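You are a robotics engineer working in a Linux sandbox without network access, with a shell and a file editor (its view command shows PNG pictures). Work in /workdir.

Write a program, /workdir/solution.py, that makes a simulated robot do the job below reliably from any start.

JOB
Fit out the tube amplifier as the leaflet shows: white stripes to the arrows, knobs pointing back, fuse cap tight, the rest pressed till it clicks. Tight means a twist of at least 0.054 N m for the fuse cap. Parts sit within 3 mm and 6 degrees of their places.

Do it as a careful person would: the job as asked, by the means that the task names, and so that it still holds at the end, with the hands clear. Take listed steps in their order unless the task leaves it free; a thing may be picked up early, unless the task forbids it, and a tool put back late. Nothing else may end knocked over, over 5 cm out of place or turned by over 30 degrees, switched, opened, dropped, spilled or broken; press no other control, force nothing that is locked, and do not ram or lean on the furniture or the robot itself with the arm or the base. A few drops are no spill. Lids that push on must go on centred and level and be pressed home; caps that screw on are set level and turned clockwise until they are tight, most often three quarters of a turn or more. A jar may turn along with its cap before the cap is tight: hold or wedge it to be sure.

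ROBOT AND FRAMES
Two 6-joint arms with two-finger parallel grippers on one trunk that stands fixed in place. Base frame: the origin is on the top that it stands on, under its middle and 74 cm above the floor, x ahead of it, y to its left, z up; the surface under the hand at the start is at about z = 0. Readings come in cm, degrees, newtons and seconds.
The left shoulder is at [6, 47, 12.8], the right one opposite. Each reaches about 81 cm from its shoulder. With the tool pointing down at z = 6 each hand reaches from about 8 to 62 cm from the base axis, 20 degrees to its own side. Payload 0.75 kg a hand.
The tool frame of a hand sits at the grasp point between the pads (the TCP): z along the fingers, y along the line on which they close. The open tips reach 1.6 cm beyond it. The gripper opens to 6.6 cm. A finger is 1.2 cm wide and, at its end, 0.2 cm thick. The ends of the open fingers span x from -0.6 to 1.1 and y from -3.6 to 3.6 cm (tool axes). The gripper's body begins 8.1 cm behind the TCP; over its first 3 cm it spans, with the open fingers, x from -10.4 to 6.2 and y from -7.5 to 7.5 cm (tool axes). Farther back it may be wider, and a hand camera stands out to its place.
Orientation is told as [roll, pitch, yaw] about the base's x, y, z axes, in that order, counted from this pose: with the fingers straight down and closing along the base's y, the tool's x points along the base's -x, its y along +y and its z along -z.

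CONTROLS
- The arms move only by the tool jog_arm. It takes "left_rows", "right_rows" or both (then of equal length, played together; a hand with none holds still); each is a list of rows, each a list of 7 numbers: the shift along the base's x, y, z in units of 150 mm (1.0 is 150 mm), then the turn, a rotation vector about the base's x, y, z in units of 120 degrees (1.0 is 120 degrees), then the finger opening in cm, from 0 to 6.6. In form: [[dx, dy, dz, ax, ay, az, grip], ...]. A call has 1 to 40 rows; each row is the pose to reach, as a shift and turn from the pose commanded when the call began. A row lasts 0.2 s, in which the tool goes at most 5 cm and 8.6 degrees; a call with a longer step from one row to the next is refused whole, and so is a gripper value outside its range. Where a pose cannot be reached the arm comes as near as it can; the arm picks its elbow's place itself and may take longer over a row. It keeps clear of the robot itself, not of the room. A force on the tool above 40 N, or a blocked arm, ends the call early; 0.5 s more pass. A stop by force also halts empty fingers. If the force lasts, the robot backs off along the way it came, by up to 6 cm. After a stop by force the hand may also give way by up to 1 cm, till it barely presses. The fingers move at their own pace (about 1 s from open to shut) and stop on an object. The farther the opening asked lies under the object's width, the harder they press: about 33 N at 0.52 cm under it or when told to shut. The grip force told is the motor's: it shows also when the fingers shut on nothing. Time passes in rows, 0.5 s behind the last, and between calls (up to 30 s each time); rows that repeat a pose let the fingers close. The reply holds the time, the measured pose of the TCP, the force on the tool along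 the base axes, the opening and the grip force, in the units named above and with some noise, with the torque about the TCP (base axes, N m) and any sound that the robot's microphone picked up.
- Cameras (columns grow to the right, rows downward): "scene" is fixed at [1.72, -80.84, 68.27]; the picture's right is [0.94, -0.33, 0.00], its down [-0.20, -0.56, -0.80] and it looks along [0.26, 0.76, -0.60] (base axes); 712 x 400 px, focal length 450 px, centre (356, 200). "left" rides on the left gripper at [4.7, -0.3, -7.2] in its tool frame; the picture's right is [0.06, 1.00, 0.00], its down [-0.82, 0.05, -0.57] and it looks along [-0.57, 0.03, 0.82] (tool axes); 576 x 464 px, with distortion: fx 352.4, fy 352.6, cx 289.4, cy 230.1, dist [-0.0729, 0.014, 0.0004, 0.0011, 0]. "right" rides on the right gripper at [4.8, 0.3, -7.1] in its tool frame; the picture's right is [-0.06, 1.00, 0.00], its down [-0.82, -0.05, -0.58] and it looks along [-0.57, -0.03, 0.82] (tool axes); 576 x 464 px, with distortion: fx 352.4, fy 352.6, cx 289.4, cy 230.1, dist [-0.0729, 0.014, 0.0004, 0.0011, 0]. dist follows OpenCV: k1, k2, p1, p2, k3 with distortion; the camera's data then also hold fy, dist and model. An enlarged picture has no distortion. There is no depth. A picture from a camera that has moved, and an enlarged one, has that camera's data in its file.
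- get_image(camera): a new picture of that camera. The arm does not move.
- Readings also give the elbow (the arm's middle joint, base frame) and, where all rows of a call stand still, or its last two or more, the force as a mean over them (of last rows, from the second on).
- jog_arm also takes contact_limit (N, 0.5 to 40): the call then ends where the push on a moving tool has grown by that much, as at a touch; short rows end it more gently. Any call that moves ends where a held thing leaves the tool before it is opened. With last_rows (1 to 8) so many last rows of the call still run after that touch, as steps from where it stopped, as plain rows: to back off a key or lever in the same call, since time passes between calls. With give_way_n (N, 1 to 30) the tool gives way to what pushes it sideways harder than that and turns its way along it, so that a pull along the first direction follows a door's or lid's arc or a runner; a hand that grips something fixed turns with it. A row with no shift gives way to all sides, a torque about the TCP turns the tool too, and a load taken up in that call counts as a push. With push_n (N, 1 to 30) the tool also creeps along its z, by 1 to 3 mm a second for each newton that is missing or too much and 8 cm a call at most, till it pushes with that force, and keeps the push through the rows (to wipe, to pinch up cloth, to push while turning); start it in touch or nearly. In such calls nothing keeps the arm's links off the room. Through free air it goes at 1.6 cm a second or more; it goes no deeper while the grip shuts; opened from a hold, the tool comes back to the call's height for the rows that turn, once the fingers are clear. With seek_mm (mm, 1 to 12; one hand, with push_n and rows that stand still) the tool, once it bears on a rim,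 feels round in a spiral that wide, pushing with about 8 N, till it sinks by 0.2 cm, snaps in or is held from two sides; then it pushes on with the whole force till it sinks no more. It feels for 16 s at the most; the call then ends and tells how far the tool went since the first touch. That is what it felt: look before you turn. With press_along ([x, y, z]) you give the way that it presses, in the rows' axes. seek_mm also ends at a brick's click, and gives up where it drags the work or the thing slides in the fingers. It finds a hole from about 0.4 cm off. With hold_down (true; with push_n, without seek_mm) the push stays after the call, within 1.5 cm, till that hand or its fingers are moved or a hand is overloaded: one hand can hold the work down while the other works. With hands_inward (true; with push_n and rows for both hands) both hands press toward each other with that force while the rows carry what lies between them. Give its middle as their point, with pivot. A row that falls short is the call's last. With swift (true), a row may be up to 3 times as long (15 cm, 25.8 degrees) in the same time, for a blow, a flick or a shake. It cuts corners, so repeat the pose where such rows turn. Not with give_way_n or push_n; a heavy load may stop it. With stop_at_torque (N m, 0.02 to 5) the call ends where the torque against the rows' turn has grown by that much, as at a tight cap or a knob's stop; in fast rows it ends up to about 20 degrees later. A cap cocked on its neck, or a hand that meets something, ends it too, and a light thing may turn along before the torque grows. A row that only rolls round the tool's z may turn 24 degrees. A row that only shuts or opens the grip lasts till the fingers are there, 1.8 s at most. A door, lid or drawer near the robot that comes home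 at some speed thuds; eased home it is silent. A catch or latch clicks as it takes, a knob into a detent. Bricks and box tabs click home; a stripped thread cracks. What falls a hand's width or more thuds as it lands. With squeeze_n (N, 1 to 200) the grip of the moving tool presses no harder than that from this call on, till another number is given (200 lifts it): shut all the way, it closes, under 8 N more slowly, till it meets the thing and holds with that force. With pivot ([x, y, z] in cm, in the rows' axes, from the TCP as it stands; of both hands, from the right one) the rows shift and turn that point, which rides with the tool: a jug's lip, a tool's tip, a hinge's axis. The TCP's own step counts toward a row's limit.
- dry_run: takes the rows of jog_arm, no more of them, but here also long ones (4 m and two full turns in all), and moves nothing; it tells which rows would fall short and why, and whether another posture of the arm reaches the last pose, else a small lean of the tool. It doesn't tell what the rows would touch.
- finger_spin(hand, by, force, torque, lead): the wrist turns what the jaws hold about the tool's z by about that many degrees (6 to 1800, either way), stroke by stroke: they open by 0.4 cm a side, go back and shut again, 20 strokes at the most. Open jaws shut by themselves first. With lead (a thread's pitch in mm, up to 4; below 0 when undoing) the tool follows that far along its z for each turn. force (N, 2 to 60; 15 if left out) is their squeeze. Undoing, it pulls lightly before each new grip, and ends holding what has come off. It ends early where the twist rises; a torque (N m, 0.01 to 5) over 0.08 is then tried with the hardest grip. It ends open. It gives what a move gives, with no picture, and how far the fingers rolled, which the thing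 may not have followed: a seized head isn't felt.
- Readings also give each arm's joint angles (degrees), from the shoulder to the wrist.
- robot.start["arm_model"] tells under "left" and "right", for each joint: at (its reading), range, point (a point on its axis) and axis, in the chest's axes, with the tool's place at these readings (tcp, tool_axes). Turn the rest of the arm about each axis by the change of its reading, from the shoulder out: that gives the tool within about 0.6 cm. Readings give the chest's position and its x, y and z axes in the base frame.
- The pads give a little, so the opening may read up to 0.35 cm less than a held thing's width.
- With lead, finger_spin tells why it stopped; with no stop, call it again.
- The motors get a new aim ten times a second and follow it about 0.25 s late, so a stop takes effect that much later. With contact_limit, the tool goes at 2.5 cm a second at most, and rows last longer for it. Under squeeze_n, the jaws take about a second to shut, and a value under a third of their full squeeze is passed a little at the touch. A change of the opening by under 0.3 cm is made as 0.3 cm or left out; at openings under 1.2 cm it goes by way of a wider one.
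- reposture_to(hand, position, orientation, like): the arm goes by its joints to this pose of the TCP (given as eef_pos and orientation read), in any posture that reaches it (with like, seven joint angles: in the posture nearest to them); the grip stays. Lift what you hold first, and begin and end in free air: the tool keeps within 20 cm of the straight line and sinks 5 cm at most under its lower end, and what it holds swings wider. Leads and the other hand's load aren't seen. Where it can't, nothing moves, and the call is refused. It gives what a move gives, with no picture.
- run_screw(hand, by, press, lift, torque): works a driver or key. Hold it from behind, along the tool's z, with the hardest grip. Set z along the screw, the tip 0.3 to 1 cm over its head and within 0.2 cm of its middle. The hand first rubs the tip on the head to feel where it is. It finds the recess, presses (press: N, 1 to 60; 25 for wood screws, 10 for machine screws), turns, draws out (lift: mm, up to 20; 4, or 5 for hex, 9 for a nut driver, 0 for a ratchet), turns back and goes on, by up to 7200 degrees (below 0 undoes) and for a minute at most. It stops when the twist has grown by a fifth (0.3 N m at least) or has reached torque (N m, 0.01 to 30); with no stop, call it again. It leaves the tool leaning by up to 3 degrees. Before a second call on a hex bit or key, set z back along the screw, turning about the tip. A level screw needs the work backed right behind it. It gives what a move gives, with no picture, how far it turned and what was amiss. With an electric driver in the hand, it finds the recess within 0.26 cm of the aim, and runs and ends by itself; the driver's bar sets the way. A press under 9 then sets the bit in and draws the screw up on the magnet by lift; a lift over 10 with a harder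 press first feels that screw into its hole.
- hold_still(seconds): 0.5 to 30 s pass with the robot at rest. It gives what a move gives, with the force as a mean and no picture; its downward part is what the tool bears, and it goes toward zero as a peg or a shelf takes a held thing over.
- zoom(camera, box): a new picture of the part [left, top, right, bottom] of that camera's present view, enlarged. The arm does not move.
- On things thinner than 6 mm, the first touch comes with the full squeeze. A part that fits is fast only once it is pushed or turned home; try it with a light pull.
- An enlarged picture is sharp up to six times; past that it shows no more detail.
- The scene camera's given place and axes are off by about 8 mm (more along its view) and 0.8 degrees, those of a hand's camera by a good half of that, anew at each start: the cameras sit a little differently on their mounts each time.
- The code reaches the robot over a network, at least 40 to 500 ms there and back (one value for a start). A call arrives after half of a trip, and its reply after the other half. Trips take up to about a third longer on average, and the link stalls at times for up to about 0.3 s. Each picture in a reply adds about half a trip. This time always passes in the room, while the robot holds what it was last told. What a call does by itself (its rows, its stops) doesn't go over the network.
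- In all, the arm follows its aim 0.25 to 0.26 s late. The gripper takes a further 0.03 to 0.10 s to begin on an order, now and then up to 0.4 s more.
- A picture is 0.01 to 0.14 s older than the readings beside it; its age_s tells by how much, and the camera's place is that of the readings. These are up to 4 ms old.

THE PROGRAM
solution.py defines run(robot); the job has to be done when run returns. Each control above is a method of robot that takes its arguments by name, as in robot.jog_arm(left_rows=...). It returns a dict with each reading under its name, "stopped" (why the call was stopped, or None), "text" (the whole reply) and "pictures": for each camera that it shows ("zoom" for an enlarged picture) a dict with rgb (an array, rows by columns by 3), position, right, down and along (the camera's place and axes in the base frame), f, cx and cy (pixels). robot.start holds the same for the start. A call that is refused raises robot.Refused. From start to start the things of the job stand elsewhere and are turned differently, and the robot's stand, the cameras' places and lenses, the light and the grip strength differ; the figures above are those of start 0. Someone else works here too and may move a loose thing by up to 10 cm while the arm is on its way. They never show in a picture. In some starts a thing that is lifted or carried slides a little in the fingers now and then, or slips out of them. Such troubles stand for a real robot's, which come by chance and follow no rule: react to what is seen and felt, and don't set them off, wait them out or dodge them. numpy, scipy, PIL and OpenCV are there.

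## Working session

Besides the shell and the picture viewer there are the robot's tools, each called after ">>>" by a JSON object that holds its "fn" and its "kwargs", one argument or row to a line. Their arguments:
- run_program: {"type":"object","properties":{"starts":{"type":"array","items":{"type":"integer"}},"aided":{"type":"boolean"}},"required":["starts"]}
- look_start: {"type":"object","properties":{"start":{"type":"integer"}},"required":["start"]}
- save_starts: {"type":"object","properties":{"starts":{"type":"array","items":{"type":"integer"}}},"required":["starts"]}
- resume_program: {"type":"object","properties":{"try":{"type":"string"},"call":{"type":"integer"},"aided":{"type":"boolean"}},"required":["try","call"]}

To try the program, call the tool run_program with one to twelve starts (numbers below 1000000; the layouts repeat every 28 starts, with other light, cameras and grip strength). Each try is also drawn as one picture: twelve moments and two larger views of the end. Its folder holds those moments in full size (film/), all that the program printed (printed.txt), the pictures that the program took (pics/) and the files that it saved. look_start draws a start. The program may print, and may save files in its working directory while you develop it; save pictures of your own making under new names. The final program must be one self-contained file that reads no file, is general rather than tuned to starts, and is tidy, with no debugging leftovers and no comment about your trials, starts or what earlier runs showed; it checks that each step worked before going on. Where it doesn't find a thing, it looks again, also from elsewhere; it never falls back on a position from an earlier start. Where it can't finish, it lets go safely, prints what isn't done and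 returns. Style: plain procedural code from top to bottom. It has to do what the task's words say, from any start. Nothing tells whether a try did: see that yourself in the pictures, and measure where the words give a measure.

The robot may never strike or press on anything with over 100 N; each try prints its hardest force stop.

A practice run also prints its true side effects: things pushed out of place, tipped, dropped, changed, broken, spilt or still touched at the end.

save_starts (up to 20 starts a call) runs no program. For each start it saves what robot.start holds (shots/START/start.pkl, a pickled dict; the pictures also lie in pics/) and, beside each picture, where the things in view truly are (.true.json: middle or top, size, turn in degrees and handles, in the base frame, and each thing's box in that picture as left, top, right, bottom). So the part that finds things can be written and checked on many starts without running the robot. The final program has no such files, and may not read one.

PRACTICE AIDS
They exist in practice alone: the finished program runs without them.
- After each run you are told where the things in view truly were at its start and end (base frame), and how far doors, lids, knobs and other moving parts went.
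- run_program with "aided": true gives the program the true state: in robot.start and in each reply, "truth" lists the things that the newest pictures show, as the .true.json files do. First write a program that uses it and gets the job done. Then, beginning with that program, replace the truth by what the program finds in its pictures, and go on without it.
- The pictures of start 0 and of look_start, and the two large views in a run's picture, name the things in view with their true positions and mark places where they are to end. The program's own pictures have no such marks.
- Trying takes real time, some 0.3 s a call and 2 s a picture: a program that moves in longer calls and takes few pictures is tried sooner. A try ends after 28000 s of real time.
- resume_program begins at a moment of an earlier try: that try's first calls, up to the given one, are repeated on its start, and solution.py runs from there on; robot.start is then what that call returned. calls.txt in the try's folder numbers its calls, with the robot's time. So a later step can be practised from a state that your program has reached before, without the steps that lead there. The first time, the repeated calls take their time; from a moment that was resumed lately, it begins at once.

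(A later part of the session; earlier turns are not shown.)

```bash
cd /workdir; cat src/11_planning.py src/12_handling.py
```

```text
# ---------------------------------------------------------------- choosing grasps
# A grasp is the tool's pose in the part's frame. Those of a kind form a grid: the height at which the
# pads meet the part, the tool's tilt away from coming down the axis, and its turn about the axis.

GRIP_HEIGHTS = {'capacitor': (2, 3.3, 4.6, 5.8), 'rectifier': (1.1, 5.7, 9.2), 'power': (1, 3.2, 4.8, 6.4),
                'preamp': (0.8, 1.6, 2.5, 3.4), 'shield': (0.9, 2.2, 3.6, 5), 'fuse': (0.4, 1.0, 1.6, 2.2, 2.8),
                'cap': (1.3, 2.1), 'jewel': (0.95,), 'knob': (1.5,)}
TILTS, TURNS = np.arange(-165, 181, 15) * DEG, np.arange(0, 360, 15) * DEG
SPARE = 1.2  # how much wider than a part the fingers open
BACK_OFF = 5.0  # from how far the fingers go straight up to a part
HOVER = 1.4  # how high over its first touch a part is measured
MOST_LEAN = {'cap': 10}  # degrees from the vertical at which a hand may fit a part
HAND_OVER_COST, HOPELESS = 2.5, 1000.0
SET_DOWN_COST = {kind: 6.0 if kind in ('cap', 'jewel', 'knob') else 14.0 for kind in OUTLINES}


def grasps_of(kind):
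    """All grasps of a kind, the widths that they grip, and how ill they suit the part itself."""
    if kind not in world['grasps']:
        height, tilt, azimuth = grid(GRIP_HEIGHTS[kind], TILTS, TURNS)
        radius = radius_at(kind, height)
        beyond = np.clip(radius - 0.45, 0.25, 0.8)
        grasps = turn(Z, azimuth) @ shift(0, 0, height) @ turn(Y, np.pi + tilt) @ shift(0, 0, beyond - FINGER_TIP)
        cost = np.zeros(len(grasps))
        for i in range(0, len(grasps), len(TURNS)):
            gap = gap_between(carry(grasps[i], gripper_balls(2 * radius[i])), part_balls(kind))
            body = gap_between(carry(grasps[i], BODY_BALLS), part_balls(kind))
            cost[i:i + len(TURNS)] = 0 if gap > -0.12 and body > 0.8 else HOPELESS
        world['grasps'][kind] = grasps, 2 * radius, cost
    return world['grasps'][kind]


def pinches_of(kind):
    """Shallow grasps for getting a part out of a tight spot, from the side or end to end, and their widths."""
    heights = outline(kind)[0]
    ends = (0.4, heights[-1] - 1.2) if kind in ('preamp', 'shield') else ()
    height, tilt, azimuth = grid(GRIP_HEIGHTS[kind] + ends, TILTS, np.arange(0, 360, 10) * DEG)
    grasps, widths = turn(Z, azimuth) @ shift(0, 0, height) @ turn(Y, np.pi + tilt), 2 * radius_at(kind, height)
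    if np.ptp(heights) < OPEN - 0.5:
        azimuth, side, aside = grid(np.arange(0, 360, 10) * DEG, (-90 * DEG, 90 * DEG), (-0.4, -0.2, 0, 0.2, 0.4))
        lengthwise = shift(*middle_of(kind)) @ turn(Z, azimuth) @ turn(X, side) @ shift(aside - 0.1, 0, 0)
        grasps, widths = np.vstack([grasps, lengthwise]), np.r_[widths, np.full(len(side), np.ptp(heights))]
    grasps = grasps @ shift(0, 0, 0.3 - FINGER_TIP)
    clear = gap_between(carry(grasps, BODY_BALLS), part_balls(kind)) > 0.8
    for width in np.unique(widths):
        clear[widths == width] &= gap_between(carry(grasps[widths == width], finger_balls(width)), part_balls(kind)) > -0.12
    return grasps[clear], widths[clear]


def reach_costs(hand, tools, openings, solids, moves, least_gap=0.12):
    """The cost of having the open hand at each tool pose and at each of the moves' (n, 3) offsets from it."""
    q, ok = joints_for(hand, tools)
    gap, margin = np.full(len(tools), 4.0), joint_margin(q)
    for move in [np.zeros(3)] + moves:
        moved, reached = joints_for(hand, shift(*move.T) @ tools)
        ok &= reached & (np.abs(moved - q).max(-1) < 45 * DEG)
        margin = np.minimum(margin, joint_margin(moved))
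        for opening in np.unique(openings[ok]):
            some = np.flatnonzero(ok & (openings == opening))
            gap[some] = np.minimum(gap[some], clearance(hand, moved[some], solids, opening, other=False))
        ok &= gap > least_gap
    awkward = np.maximum(1 - margin / (12 * DEG), 0) + np.maximum(1 - q[:, 4] / (30 * DEG), 0)
    for tried in world['tried']:
        awkward += 2 * np.exp(-np.square(difference(tried, tools) / np.repeat((0.6, 4), 3)).sum(-1))
    return np.where(ok & (margin > 2 * DEG), 0.4 / np.maximum(gap - least_gap + 0.12, 0.1) + 1.5 * awkward, HOPELESS)


def pick_costs(hand, tools, openings, solids, most_roll=0.3, least_gap=0.12):
    """The cost of taking a resting part up, or of setting one down, with each of the tool poses."""
    back, up = -tools[:, :3, Z], np.array([0, 0, 1.0])
    closing, lean = np.abs(tools[:, Z, Y]), angle_between(back, up)
    cost = np.full(len(tools), HOPELESS)
    some = (closing < most_roll) & (lean < 92 * DEG)
    if some.any():
        cost[some] = reach_costs(hand, tools[some], openings[some], solids, [2 * back[some], BACK_OFF * back[some], 4 * up], least_gap)
    return cost + 2 * closing + 0.5 * lean ** 2


def fit_costs(hand, kind, tools, widths, solids):
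    """The cost of bringing a part home with each of the tool poses."""
    back, up = -tools[:, :3, Z], np.array([0, 0, 1.0])
    lean = angle_between(back, up)
    cost = np.full(len(tools), HOPELESS)
    some = lean < MOST_LEAN.get(kind, 92) * DEG
    rise = (ENTRY[kind] + HOVER) * up
    if some.any():
        cost[some] = reach_costs(hand, tools[some], widths[some] + SPARE, solids, [rise / 2, rise, 3 * back[some]])
    return cost + 1.5 * lean ** 2


def crowding(grasp, width, grasps, widths):
    """The cost of passing a part from one grasp to each of the others."""
    giver, gap = carry(grasp, gripper_balls(width + SPARE / 2)), np.zeros(len(grasps))
    for other in np.unique(widths):
        gap[widths == other] = gap_between(carry(grasps[widths == other], gripper_balls(other + SPARE / 2)), giver)
    return np.where(gap > 0.3, HAND_OVER_COST + 0.8 / np.maximum(gap, 0.1), HOPELESS)


def passing_costs(kind):
    """The cost of passing a part from each of its grasps to each other one."""
    if kind not in world['passes']:
        grasps, widths, misfit = grasps_of(kind)
        costs = np.full((len(grasps), len(grasps)), HOPELESS, np.float16)
        for first in np.flatnonzero(misfit == 0)[::len(TURNS)]:
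            row = crowding(grasps[first], widths[first], grasps, widths).reshape(-1, len(TURNS))
            costs[first:first + len(TURNS)] = [np.roll(row, step, 1).ravel() for step in range(len(TURNS))]
        world['passes'] = {kind: costs}
    return world['passes'][kind]


def any_turn(costs):
    """For each grasp, the least cost of those that differ from it only by a turn about the part's axis."""
    return np.repeat(costs.reshape(-1, len(TURNS)).min(1), len(TURNS))


def costs_to_go(part, job):
    """For each hand and grasp, the least cost of getting the part home from there."""
    kind, solids = part['kind'], surroundings(without=[part])
    grasps, widths, misfit = grasps_of(kind)
    to_go = {hand: fit_costs(hand, kind, seat_of(job) @ grasps, widths, solids) + misfit for hand in HANDS}
    if kind not in MARKS:
        to_go = {hand: any_turn(to_go[hand]) for hand in HANDS}
    for _ in range(3):
        for hand in HANDS:
            useful = to_go[OTHER[hand]] < HOPELESS
            if useful.any():
                passed = (passing_costs(kind)[:, useful] + np.float32(to_go[OTHER[hand]][useful])).min(1)
                to_go[hand] = np.minimum(to_go[hand], passed + misfit)
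    return to_go


def meeting(giver, held, taken, kind, widths):
    """A pose in free air at which one hand can take a part over from the other, or None."""
    count, taker, solids = 2500, OTHER[giver], surroundings()
    poses = frame(Rotation.random(count, RANDOM).as_matrix(), RANDOM.uniform((18, -12, 18), (46, 12, 36), (count, 3)))
    poses = poses @ shift(*-middle_of(kind))
    stances = [(giver, held, widths[0]), (taker, taken, widths[1])]
    stances += [(hand, grasp @ shift(0, 0, -6), width) for hand, grasp, width in stances]
    q, ok = zip(*(joints_for(hand, poses @ grasp) for hand, grasp, _ in stances))
    q = np.array(q)
    ease = np.minimum(joint_margin(q).min(0), q[..., 4].min(0) - 15 * DEG)
    some = np.flatnonzero(np.all(ok, 0) & (ease > 4 * DEG) & (np.abs(q[:2] - q[2:]).max((0, 2)) < 40 * DEG))
    cost = 0.08 * poses[:, Z, 3] - 3 * np.minimum(ease, 20 * DEG) + 0.15 * length(q[:2] - REST).sum(0)
    some = some[np.argsort(cost[some])[:60]]
    if len(some) == 0:
        return None
    balls = [arm_balls(hand, joints[some], width + SPARE) for (hand, _, width), joints in zip(stances, q)]
    clear = gap_to_solids(carry(poses[some], part_balls(kind)), solids) > 2.5
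    for i, (hand, _, width) in enumerate(stances):
        clear &= clearance(hand, q[i][some], solids, width + SPARE, other=False) > 2
        clear &= gap_between(balls[i][:, -ARM_BALL_COUNT:], balls[1 - i % 2]) > 1.5
    return poses[some[clear][0]] if clear.any() else None


# ---------------------------------------------------------------- handling

PADS = np.array([0, 0, 1.0])  # where the fingers bear on a part, in the tool frame
NO_FURTHER = {'left': 0, 'right': 0}  # the costs to go where any grasp will do


def centred(in_tool):
    """A part's pose in the tool frame once the pads have squared it up between them."""
    axis, spot = in_tool[:3, Z], apply(in_tool, (0, 0, apply(inverse(in_tool), PADS)[Z]))
    if abs(axis[Y]) > 0.7:
        return in_tool
    square = nudge(np.r_[np.cross(axis, unit(axis * (1, 0, 1))), 0, 0, 0])
    return shift(spot[X], 0, spot[Z]) @ square @ shift(*-spot) @ in_tool


def reach_for(hand, pose):
    q = joints_for(hand, pose)[0]
    if joint_margin(q) < -3 * DEG:
        raise Setback(f'the {hand} arm does not reach there')
    travel(hand, q)


def ease_to(hand, goal, stride=0.8):
    """Go a short way in a straight line and settle there; meeting anything is a setback."""
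    reply = glide(hand, goal, stride)
    if reply['stopped'] or settle(hand, goal, within=0.08, tries=3) > 0.4:
        raise Setback(f'the {hand} hand was held up on its way')


def close_on(hand, part, grasp, width, spare=SPARE):
    """Go up to a part, make sure of its pose with the hand's own camera, and shut the fingers on it."""
    kind, pose = part['kind'], pose_of(part)
    world['tried'].append(pose @ grasp)
    set_fingers(hand, width + SPARE)
    reach_for(hand, pose @ grasp @ shift(0, 0, -BACK_OFF))
    picture = take_picture(hand, apply(pose, middle_of(kind)), size_of(kind) + 1)
    pose = pose_of(part)
    freedom = free_on_top(0.1) if part['holder'] is None else free_in_fingers(tool_pose(part['holder']), 0.05)
    seen, fit = fit_edges(kind, pose, [picture], freedom, surroundings(without=[part]))
    print('  relook', round(fit, 2), difference(pose, seen)[3:].round(2))  # DEBUG
    if fit < 0.4:
        raise Setback(f'the {kind} is not where it was')
    try:
        if spare < SPARE:
            set_fingers(hand, width + spare)
        ease_to(hand, seen @ grasp @ shift(0, 0, -2.5))
        ease_to(hand, seen @ grasp)
        held = set_fingers(hand, 0)
        if not max(width - 0.6, width / 2) < held < width + 0.6:
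            raise Setback(f'the fingers shut to {held:.1f} cm, which is not the {kind}')
    except Setback:
        set_fingers(hand, width + spare)
        glide(hand, seen @ grasp @ shift(0, 0, -BACK_OFF))
        raise
    part.update(holder=hand, width=held, mark_seen=False, in_tool=centred(inverse(tool_pose(hand)) @ seen))


def let_go(hand, back=BACK_OFF):
    """Open the fingers a little and draw them back along themselves."""
    set_fingers(hand, world[hand]['width'] + SPARE)
    glide(hand, tool_pose(hand) @ shift(0, 0, -back), stride=1.0)


def best_pick(kind, pose, solids, to_go=NO_FURTHER):
    """The least cost of getting a resting part home, and the hand, grasp, width and spare opening to begin with."""
    grasps, widths, misfit = grasps_of(kind)
    choices = []
    for hand in HANDS:
        costs = pick_costs(hand, pose @ grasps, widths + SPARE, solids) + np.minimum(to_go[hand], misfit + SET_DOWN_COST[kind])
        choices.append((costs.min(), hand, grasps[costs.argmin()], widths[costs.argmin()], SPARE))
    if min(choice[0] for choice in choices) > SET_DOWN_COST[kind] + 2:
        grasps, widths = pinches_of(kind)
        for hand in HANDS:
            costs = pick_costs(hand, pose @ grasps, widths + SPARE / 2, solids, 0.55, -0.15) + SET_DOWN_COST[kind] + 2
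            choices.append((costs.min(), hand, grasps[costs.argmin()], widths[costs.argmin()], SPARE / 2))
    return min(choices, key=lambda choice: choice[0])


def pick_up(part, to_go=NO_FURTHER):
    cost, hand, *grip = best_pick(part['kind'], part['pose'], surroundings(without=[part]), to_go)
    if cost >= HOPELESS:
        raise Setback(f"there is no way to take the {part['kind']}")
    print('  pick', hand, describe(grip[0]), grip[2], cost.round(1))  # DEBUG
    rest(OTHER[hand])
    close_on(hand, part, *grip)
    glide(hand, shift(0, 0, 4) @ tool_pose(hand), stride=0.8)


def set_down(part, to_go=NO_FURTHER):
    """Lay a held part on a free spot of the table, so that it is easy to take anew."""
    kind, hand, solids, count = part['kind'], part['holder'], surroundings(), 4000
    spots = TABLE_SPOTS[(np.abs(TABLE_SPOTS[:, :2] - (28, 0)) < (22, 32)).all(1)]
    spots = spots[gap_at(spots + (0, 0, 1), solids) > min(size_of(kind) + 1.5, 3.9)]
    rests = rest_poses(kind)
    headings, spins = turn(Z, RANDOM.uniform(0, 2 * np.pi, (2, count)))
    poses = shift(*RANDOM.choice(spots, count).T) @ headings @ RANDOM.choice(rests, count) @ spins
    poses = poses[gap_to_solids(carry(poses, part_balls(kind)), solids) > 1.5]
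    costs = pick_costs(hand, poses @ inverse(part['in_tool']), np.full(len(poses), part['width'] + SPARE), solids, 0.55)
    some = np.argsort(costs + 0.05 * np.abs(poses[:, Y, 3]) + RANDOM.uniform(0, 1, len(poses)))[:16]
    if costs[some].min() >= HOPELESS:
        raise Setback(f'there is no place to set the {kind} down')
    solids += [solid for job in JOBS for solid in part_solids(job[0], seat_of(job))]
    pose = poses[min(some, key=lambda i: costs[i] + min(best_pick(kind, poses[i], solids, to_go)[0], 100))]
    print('  set down', pose[:3, 3], pose[Z, Z].round(1))  # DEBUG
    rest(OTHER[hand])
    reach_for(hand, shift(0, 0, 4) @ pose @ inverse(part['in_tool']))
    measure_held(part)
    ease_to(hand, over(part, pose, 0.8))
    press(hand, over(part, pose, 0), apply(part['in_tool'], middle_of(kind)), 7)
    ease_off(hand)
    part.update(holder=None, pose=pose)
    let_go(hand)


def taking_costs(part, to_go):
    """The cost of getting a held part home through the other hand, for each grasp of that hand."""
    grasps, widths, _ = grasps_of(part['kind'])
    return crowding(inverse(part['in_tool']), part['width'], grasps, widths) + to_go[OTHER[part['holder']]]


def hand_over(part, to_go):
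    """Pass a held part to the other hand; tells whether there was a way to."""
    kind, giver = part['kind'], part['holder']
    taker, (grasps, widths, _) = OTHER[giver], grasps_of(kind)
    for measured in (False, True):
        costs = taking_costs(part, to_go)
        for best in np.argsort(costs)[:12]:
            place = meeting(giver, inverse(part['in_tool']), grasps[best], kind, (part['width'], widths[best]))
            if place is not None and costs[best] < HOPELESS:
                break
        else:
            return False
        rest(taker)
        reach_for(giver, place @ inverse(part['in_tool']))
        if not measured:
            measure_held(part)
    print('  pass', taker, describe(grasps[best]), costs[best].round(1), place[:3, 3].round())  # DEBUG
    close_on(taker, part, grasps[best], widths[best])
    let_go(giver, 6)
    rest(giver)
    return True


def show_mark(part):
    """Hold a part up in free air with its mark towards the other hand's camera, and measure it there."""
    kind, hand = part['kind'], part['holder']
    for azimuth, roll in zip(RANDOM.normal(0, 20 * DEG, 20), RANDOM.uniform(0, 2 * np.pi, 20)):
        viewer = cameras_looking(middle_of(kind), 20, 70 * DEG, azimuth, roll) @ inverse(world[OTHER[hand]]['mount'])
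        place = meeting(hand, inverse(part['in_tool']), viewer, kind, (part['width'], OPEN))
        if place is not None:
            reach_for(hand, place @ inverse(part['in_tool']))
            measure_held(part)
            break
    if not part['mark_seen']:
        part['in_tool'] = part['in_tool'] @ turn(Z, 100 * DEG)


def best_seat(part, job):
    """The cost of fitting a held part as it is held, and its seat, turned to suit the arm where that is free."""
    kind = part['kind']
    seats = seat_of(job) @ turn(Z, np.zeros(1) if kind in MARKS else TURNS)
    costs = fit_costs(part['holder'], kind, seats @ inverse(part['in_tool']), np.full(len(seats), part['width']), surroundings())
    return costs.min(), seats[costs.argmin()]


def bring_over(part, job):
    """Get a part into a hand that can fit it and hold it, measured, over its seat; gives the seat."""
    kind, to_go = part['kind'], costs_to_go(part, job)
    for _ in range(8):
        if part['holder'] is None:
            measure_resting(part)
            pick_up(part, to_go)
        cost, seat = best_seat(part, job)
        passing, setting_down = taking_costs(part, to_go).min(), SET_DOWN_COST[kind]
        if cost < min(passing, setting_down):
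            planned = over(part, seat, ENTRY[kind] + HOVER)
            print('  hover', part['holder'], cost.round(1), (joints_for(part['holder'], planned)[0] / DEG).round())  # DEBUG
            rest(OTHER[part['holder']])
            reach_for(part['holder'], planned)
            measure_held(part)
            change = difference(planned, over(part, seat, ENTRY[kind] + HOVER))
            if kind in MARKS and not part['mark_seen']:
                show_mark(part)
            elif length(change[:3]) < 12 * DEG and length(change[3:]) < 0.8:
                return seat
        elif passing > setting_down or not hand_over(part, to_go):
            set_down(part, to_go)
    raise Setback(f'no grasp of the {kind} that would fit it has come about')
```

```bash
cd /workdir; cat src/13_seating.py src/14_job.py
```

```text
# ---------------------------------------------------------------- seating

STANDS = {'capacitor': 0.75, 'rectifier': 0.75, 'power': 0.75, 'preamp': 0.4, 'shield': 3.0, 'jewel': 0.5,
          'knob': 0.85}  # how high over its seat a part can be let go without toppling
NECK_TOP, THREAD_START, THREAD_PITCH = 1.15, 0.45, 0.14  # of the fuse holder, over the cap's seat
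CAP_WIDTH, CAP_GRIP = 2.26, 3.4  # the TCP is this high over the cap's foot while it is turned
TIGHT_TWIST = 0.11  # N m beyond free turning: twice what the job asks, for the readings' noise


def over(part, seat, height, aside=(0, 0)):
    """The tool pose that holds a part over its seat."""
    return shift(*aside, height) @ seat @ inverse(part['in_tool'])


def lower_end(part):
    return np.array([0, 0, outline(part['kind'])[0][0]])


def from_seat(part, seat):
    """How far the lower end of a part is from where it is to be."""
    return apply(pose_of(part), lower_end(part)) - apply(seat, lower_end(part))


def press(hand, home, point, most, until=-0.8):
    """Push a point of the tool straight down towards where a pose puts it; once it bears, it may slide sideways.

    It stops at a click, at the force `most` or at the height `until`, and leaves the push on.
    """
    arm, clicks = world[hand], world['clicks']
    trace = []  # DEBUG
    for _ in range(45):
        now = apply(tool_pose(hand), point)
        off, push = now - apply(home, point), arm['force'][Z]
        trace.append(f'{off[Z]:.2f}:{push:.0f}' + ('' if length(off[:2]) < 0.1 else f'({length(off[:2]):.2f})'))  # DEBUG
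        if world['clicks'] > clicks or push > most or off[Z] < until:
            break
        step, more = np.clip((off[Z] - until) / 4, 0.25, 0.8), 0.0
        if push > 4:
            home, step, more = shift(*off[:2], 0) @ home, 0.06, 2.5
        strain = arm['strain'] + strain_for(hand, now, np.array([0, 0, -more]))
        if jog(hand, [joints_for(hand, shift(0, 0, off[Z] - step) @ home)[0]] * REST_ROWS, strain)['cut_short']:
            break
    print('  ', ' '.join(trace), 'CLICK' * (world['clicks'] > clicks))  # DEBUG


def ease_off(hand):
    jog(hand, [world[hand]['q']] * 2 * REST_ROWS)


def find_way_in(part, seat, entry):
    """Dab a held part down at the likeliest spot not yet tried until it sinks in instead of landing on a rim."""
    hand, end = part['holder'], apply(part['in_tool'], lower_end(part))
    spots = np.c_[(*grid(np.arange(-0.4, 0.41, 0.04), np.arange(-0.4, 0.41, 0.04)),)]
    caught = np.exp(-(length(spots[:, None] - spots) / 0.12) ** 2)
    belief = (1 + (length(spots) / 0.13) ** 2) ** -2
    for _ in range(12):
        aside = spots[(caught @ belief).argmax()]
        if settle(hand, over(part, seat, entry + 0.25, aside), 0.07, end, tries=4) > 0.4:
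            raise Setback(f"the {part['kind']} is held up over its seat")
        press(hand, over(part, seat, 0, aside), end, 7 if part['kind'] == 'fuse' else 10, entry - 0.4)
        off = from_seat(part, seat)
        print('     dab', aside, off)  # DEBUG
        if off[Z] < entry - 0.25:
            return
        belief = belief * (1 - 0.85 * np.exp(-(length(spots - off[:2]) / 0.12) ** 2))
        glide(hand, over(part, seat, entry + 0.25, off[:2]))
    raise Setback(f"the {part['kind']} does not find its way in")


def push_in(part, seat, most, until=-0.8):
    """Go on down with a part that has found its way in."""
    home = over(part, seat, 0, from_seat(part, seat)[:2])
    press(part['holder'], home, apply(part['in_tool'], lower_end(part)), most, until)
    ease_off(part['holder'])


def leave(part):
    """Let go of a part where it is in its seat."""
    hand = part['holder']
    part.update(holder=None, pose=pose_of(part))
    let_go(hand, 3)
    return hand


def press_on_top(part):
    """Press a part that stands loose in its seat home with the fingertips."""
    kind = part['kind']
    opening = {'shield': 1.7, 'jewel': 0}.get(kind, 0.8)
    heights, radii = outline(kind)
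    top = apply(part['pose'], (0, 0, heights[radii >= opening / 2].max()))
    tilt, azimuth = grid(np.arange(-45, 46, 15) * DEG, TURNS)
    corner = np.c_[0.1 - 0.55 * np.sign(tilt), 0 * tilt, np.full(len(tilt), FINGER_TIP)]
    tools = shift(*top) @ turn(Z, azimuth) @ turn(Y, np.pi + tilt) @ shift(*-corner.T)
    rises = [np.array([0, 0, rise]) for rise in (-0.5, 3.0)]
    costs = np.array([reach_costs(hand, tools, 0 * tilt + opening, surroundings(without=[part]), rises) + 4 * tilt ** 2 for hand in HANDS])
    side, best = np.unravel_index(costs.argmin(), costs.shape)
    if costs[side, best] >= HOPELESS:
        raise Setback(f'there is no way to press on the {kind}')
    hand = HANDS[side]
    world['tried'].append(tools[best])
    print('  top', hand, round(tilt[best] / DEG), costs[side, best].round(1))  # DEBUG
    rest(OTHER[hand])
    reach_for(hand, shift(0, 0, 3) @ tools[best])
    set_fingers(hand, opening)
    ease_to(hand, shift(0, 0, 0.7) @ tools[best])
    press(hand, tools[best], corner[best], 37, -1.3)
    ease_off(hand)
    glide(hand, shift(0, 0, 3) @ tools[best])


def press_home(part, seat):
    """Push a part in till it clicks; if it binds or slides in the fingers, let go and press on its top."""
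    kind, clicks = part['kind'], world['clicks']
    find_way_in(part, seat, ENTRY[kind])
    if world['clicks'] == clicks:
        push_in(part, seat, 29)
    if world['clicks'] == clicks:
        measure_held(part)
        off = from_seat(part, seat)
        print('  no click at', off)  # DEBUG
        if off[Z] > STANDS[kind] or length(off[:2]) > 0.4:
            raise Setback(f'the {kind} stops {off[Z]:.1f} cm over its seat')
    ease_off(part['holder'])
    leave(part)
    for _ in range(3):
        if world['clicks'] == clicks:
            measure_standing(part, seat)
            press_on_top(part)
    if world['clicks'] == clicks:
        raise Setback(f'the {kind} does not click')


def drop_in(part, seat):
    find_way_in(part, seat, ENTRY['fuse'])
    push_in(part, seat, 6, 0.15)
    if from_seat(part, seat)[Z] > 0.8:
        raise Setback(f"the {part['kind']} sticks on its way in")
    leave(part)


def free_stroke(hand, part, seat):
    """Joint positions, 8 degrees of the wrist apart, for the longest turn that a hand can give the cap."""
    q = joints_for(hand, seat @ shift(0, 0, CAP_GRIP) @ FINGERS_DOWN @ world[hand]['fingers'])[0]
    q = np.c_[np.tile(q[:5], (41, 1)), np.arange(-160, 161, 8) * DEG]
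    free = (joint_margin(q) > 2 * DEG) & (clearance(hand, q, surroundings([part]), CAP_WIDTH + SPARE, other=False) > 0.3)
    runs = np.split(np.arange(len(q)), np.flatnonzero(np.diff(free)) + 1)
    return q[max((run[free[run]] for run in runs), key=len)[:17]]


def twist(hand, steps, limit, sink):
    """Grip the cap and turn it clockwise step by step till the twist passes a limit; gives the twists felt."""
    if abs(set_fingers(hand, 0, squeeze_n=15) - CAP_WIDTH) > 0.5:
        raise Setback('the cap is not between the fingers')
    start, twists = joints_for(hand, shift(0, 0, -sink) @ tool_pose(hand))[0], []
    for step in range(steps):
        rolls = np.outer(step + np.array([0.5, 1, 1, 1]), (0, 0, 0, 0, 0, 16 * DEG))
        reply = jog(hand, list(start + rolls))
        twists.append(-np.dot(reply[hand + '_ft_torque'], tool_pose(hand)[:3, Z]))
        if twists[-1] > limit or length(world[hand]['force']) > 22 or reply['cut_short']:
            break
    print('  twist', np.round(twists, 2), world[hand]['force'], end=' ')  # DEBUG
    set_fingers(hand, CAP_WIDTH + SPARE, squeeze_n=200)
    return twists


def tighten(part, seat):
    """Turn the cap down, stroke by stroke, until two strokes running meet a twist well over that of free turning."""
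    hand, stroke = max(((hand, free_stroke(hand, part, seat)) for hand in HANDS), key=lambda choice: len(choice[1]))
    if len(stroke) < 3:
        raise Setback('there is no room to turn the cap')
    start, rise = tool_pose(hand, stroke[0]), np.clip(from_seat(part, seat)[Z], 0, THREAD_START)
    rest(OTHER[hand])
    set_fingers(hand, CAP_WIDTH + SPARE)
    reach_for(hand, shift(0, 0, 3) @ start)
    free, stiff, turned = [], 0, 0
    while stiff < 2 and turned < 7:
        ease_to(hand, shift(0, 0, max(rise - THREAD_PITCH * turned, 0)) @ start)
        limit = np.median(free or [0.1]) + TIGHT_TWIST
        twists = twist(hand, (len(stroke) - 1) // 2, limit, 0.15 if turned < 0.5 else 0)
        print(truth_of(dict(part, pose=seat)))  # DEBUG
        stiff = (stiff + 1 if len(twists) < 3 else 1) if twists[-1] > limit else 0
        free += twists[:-1]
        turned += len(twists) * 16 / 360
    glide(hand, shift(0, 0, 3) @ tool_pose(hand))
    if stiff < 2:
        raise Setback('the cap does not get tight')


def screw_on(part, seat):
    """Set the cap over the fuse and on the holder's neck, and screw it down."""
    for entry in (ENTRY['cap'], NECK_TOP):
        find_way_in(part, seat, entry)
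    push_in(part, seat, 5, THREAD_START - 0.1)
    if from_seat(part, seat)[Z] > THREAD_START + 0.3:
        raise Setback('the cap sticks on the neck')
    leave(part)
    checkpoint('capon')  # DEBUG
    tighten(part, seat)


# ---------------------------------------------------------------- the job

def choose_part(kind):
    """Of the loose parts of a kind, the one that is held or else the easiest to take."""
    loose = [part for part in world['parts'] if part['kind'] == kind and not part['fitted']]
    if not loose:
        raise Setback(f'no loose {kind} is to be seen')
    return min(loose, key=lambda part: -1 if part['holder'] else best_pick(kind, part['pose'], surroundings([part]))[0])


def clear_the_way(job):
    """Move aside any loose part that could no longer be taken once the job's part stands in its seat."""
    for part in [part for part in world['parts'] if not part['fitted']]:
        kind, solids = part['kind'], surroundings([part])
        later = solids + part_solids(job[0], seat_of(job))
        if best_pick(kind, part['pose'], later)[0] >= HOPELESS > best_pick(kind, part['pose'], solids)[0]:
            measure_resting(part)
            pick_up(part)
            set_down(part)


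def do_job(job):
    """Fetch a part, fit it and make sure that it is home."""
    if all(part['holder'] is None for part in world['parts']):
        clear_the_way(job)
    part = choose_part(job[0])
    seat = bring_over(part, job)
    checkpoint(f'hover{JOBS.index(job)}')  # DEBUG
    {'fuse': drop_in, 'cap': screw_on}.get(job[0], press_home)(part, seat)
    part['pose'] = seat
    measure_standing(part, seat)
    part.update(pose=seat, fitted=True)


def recover():
    """After a setback: carry on with a part that is still held, else take stock of the table anew."""
    for hand in HANDS:
        ease_off(hand)
    if all(part['holder'] is None for part in world['parts']):
        for hand in HANDS:
            rest(hand)
        survey(photograph_table('left') + photograph_table('right'))


def run(robot):
    begin(robot)
    overview = photograph_table('left') + photograph_table('right')
    calibrate_on_chassis(overview)
    survey(overview)
    for job in JOBS:
        world['tried'] = []
        checkpoint(f'job{JOBS.index(job)}')  # DEBUG
        for attempt in range(4):
            print('==', JOBS.index(job), job[0])  # DEBUG
            try:
                if attempt:
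                    recover()
                do_job(job)
                break
            except (Setback, robot.Refused) as setback:
                print(f'{job[0]}: {setback}')
        else:
            return
    for hand in HANDS:
        rest(hand)
```

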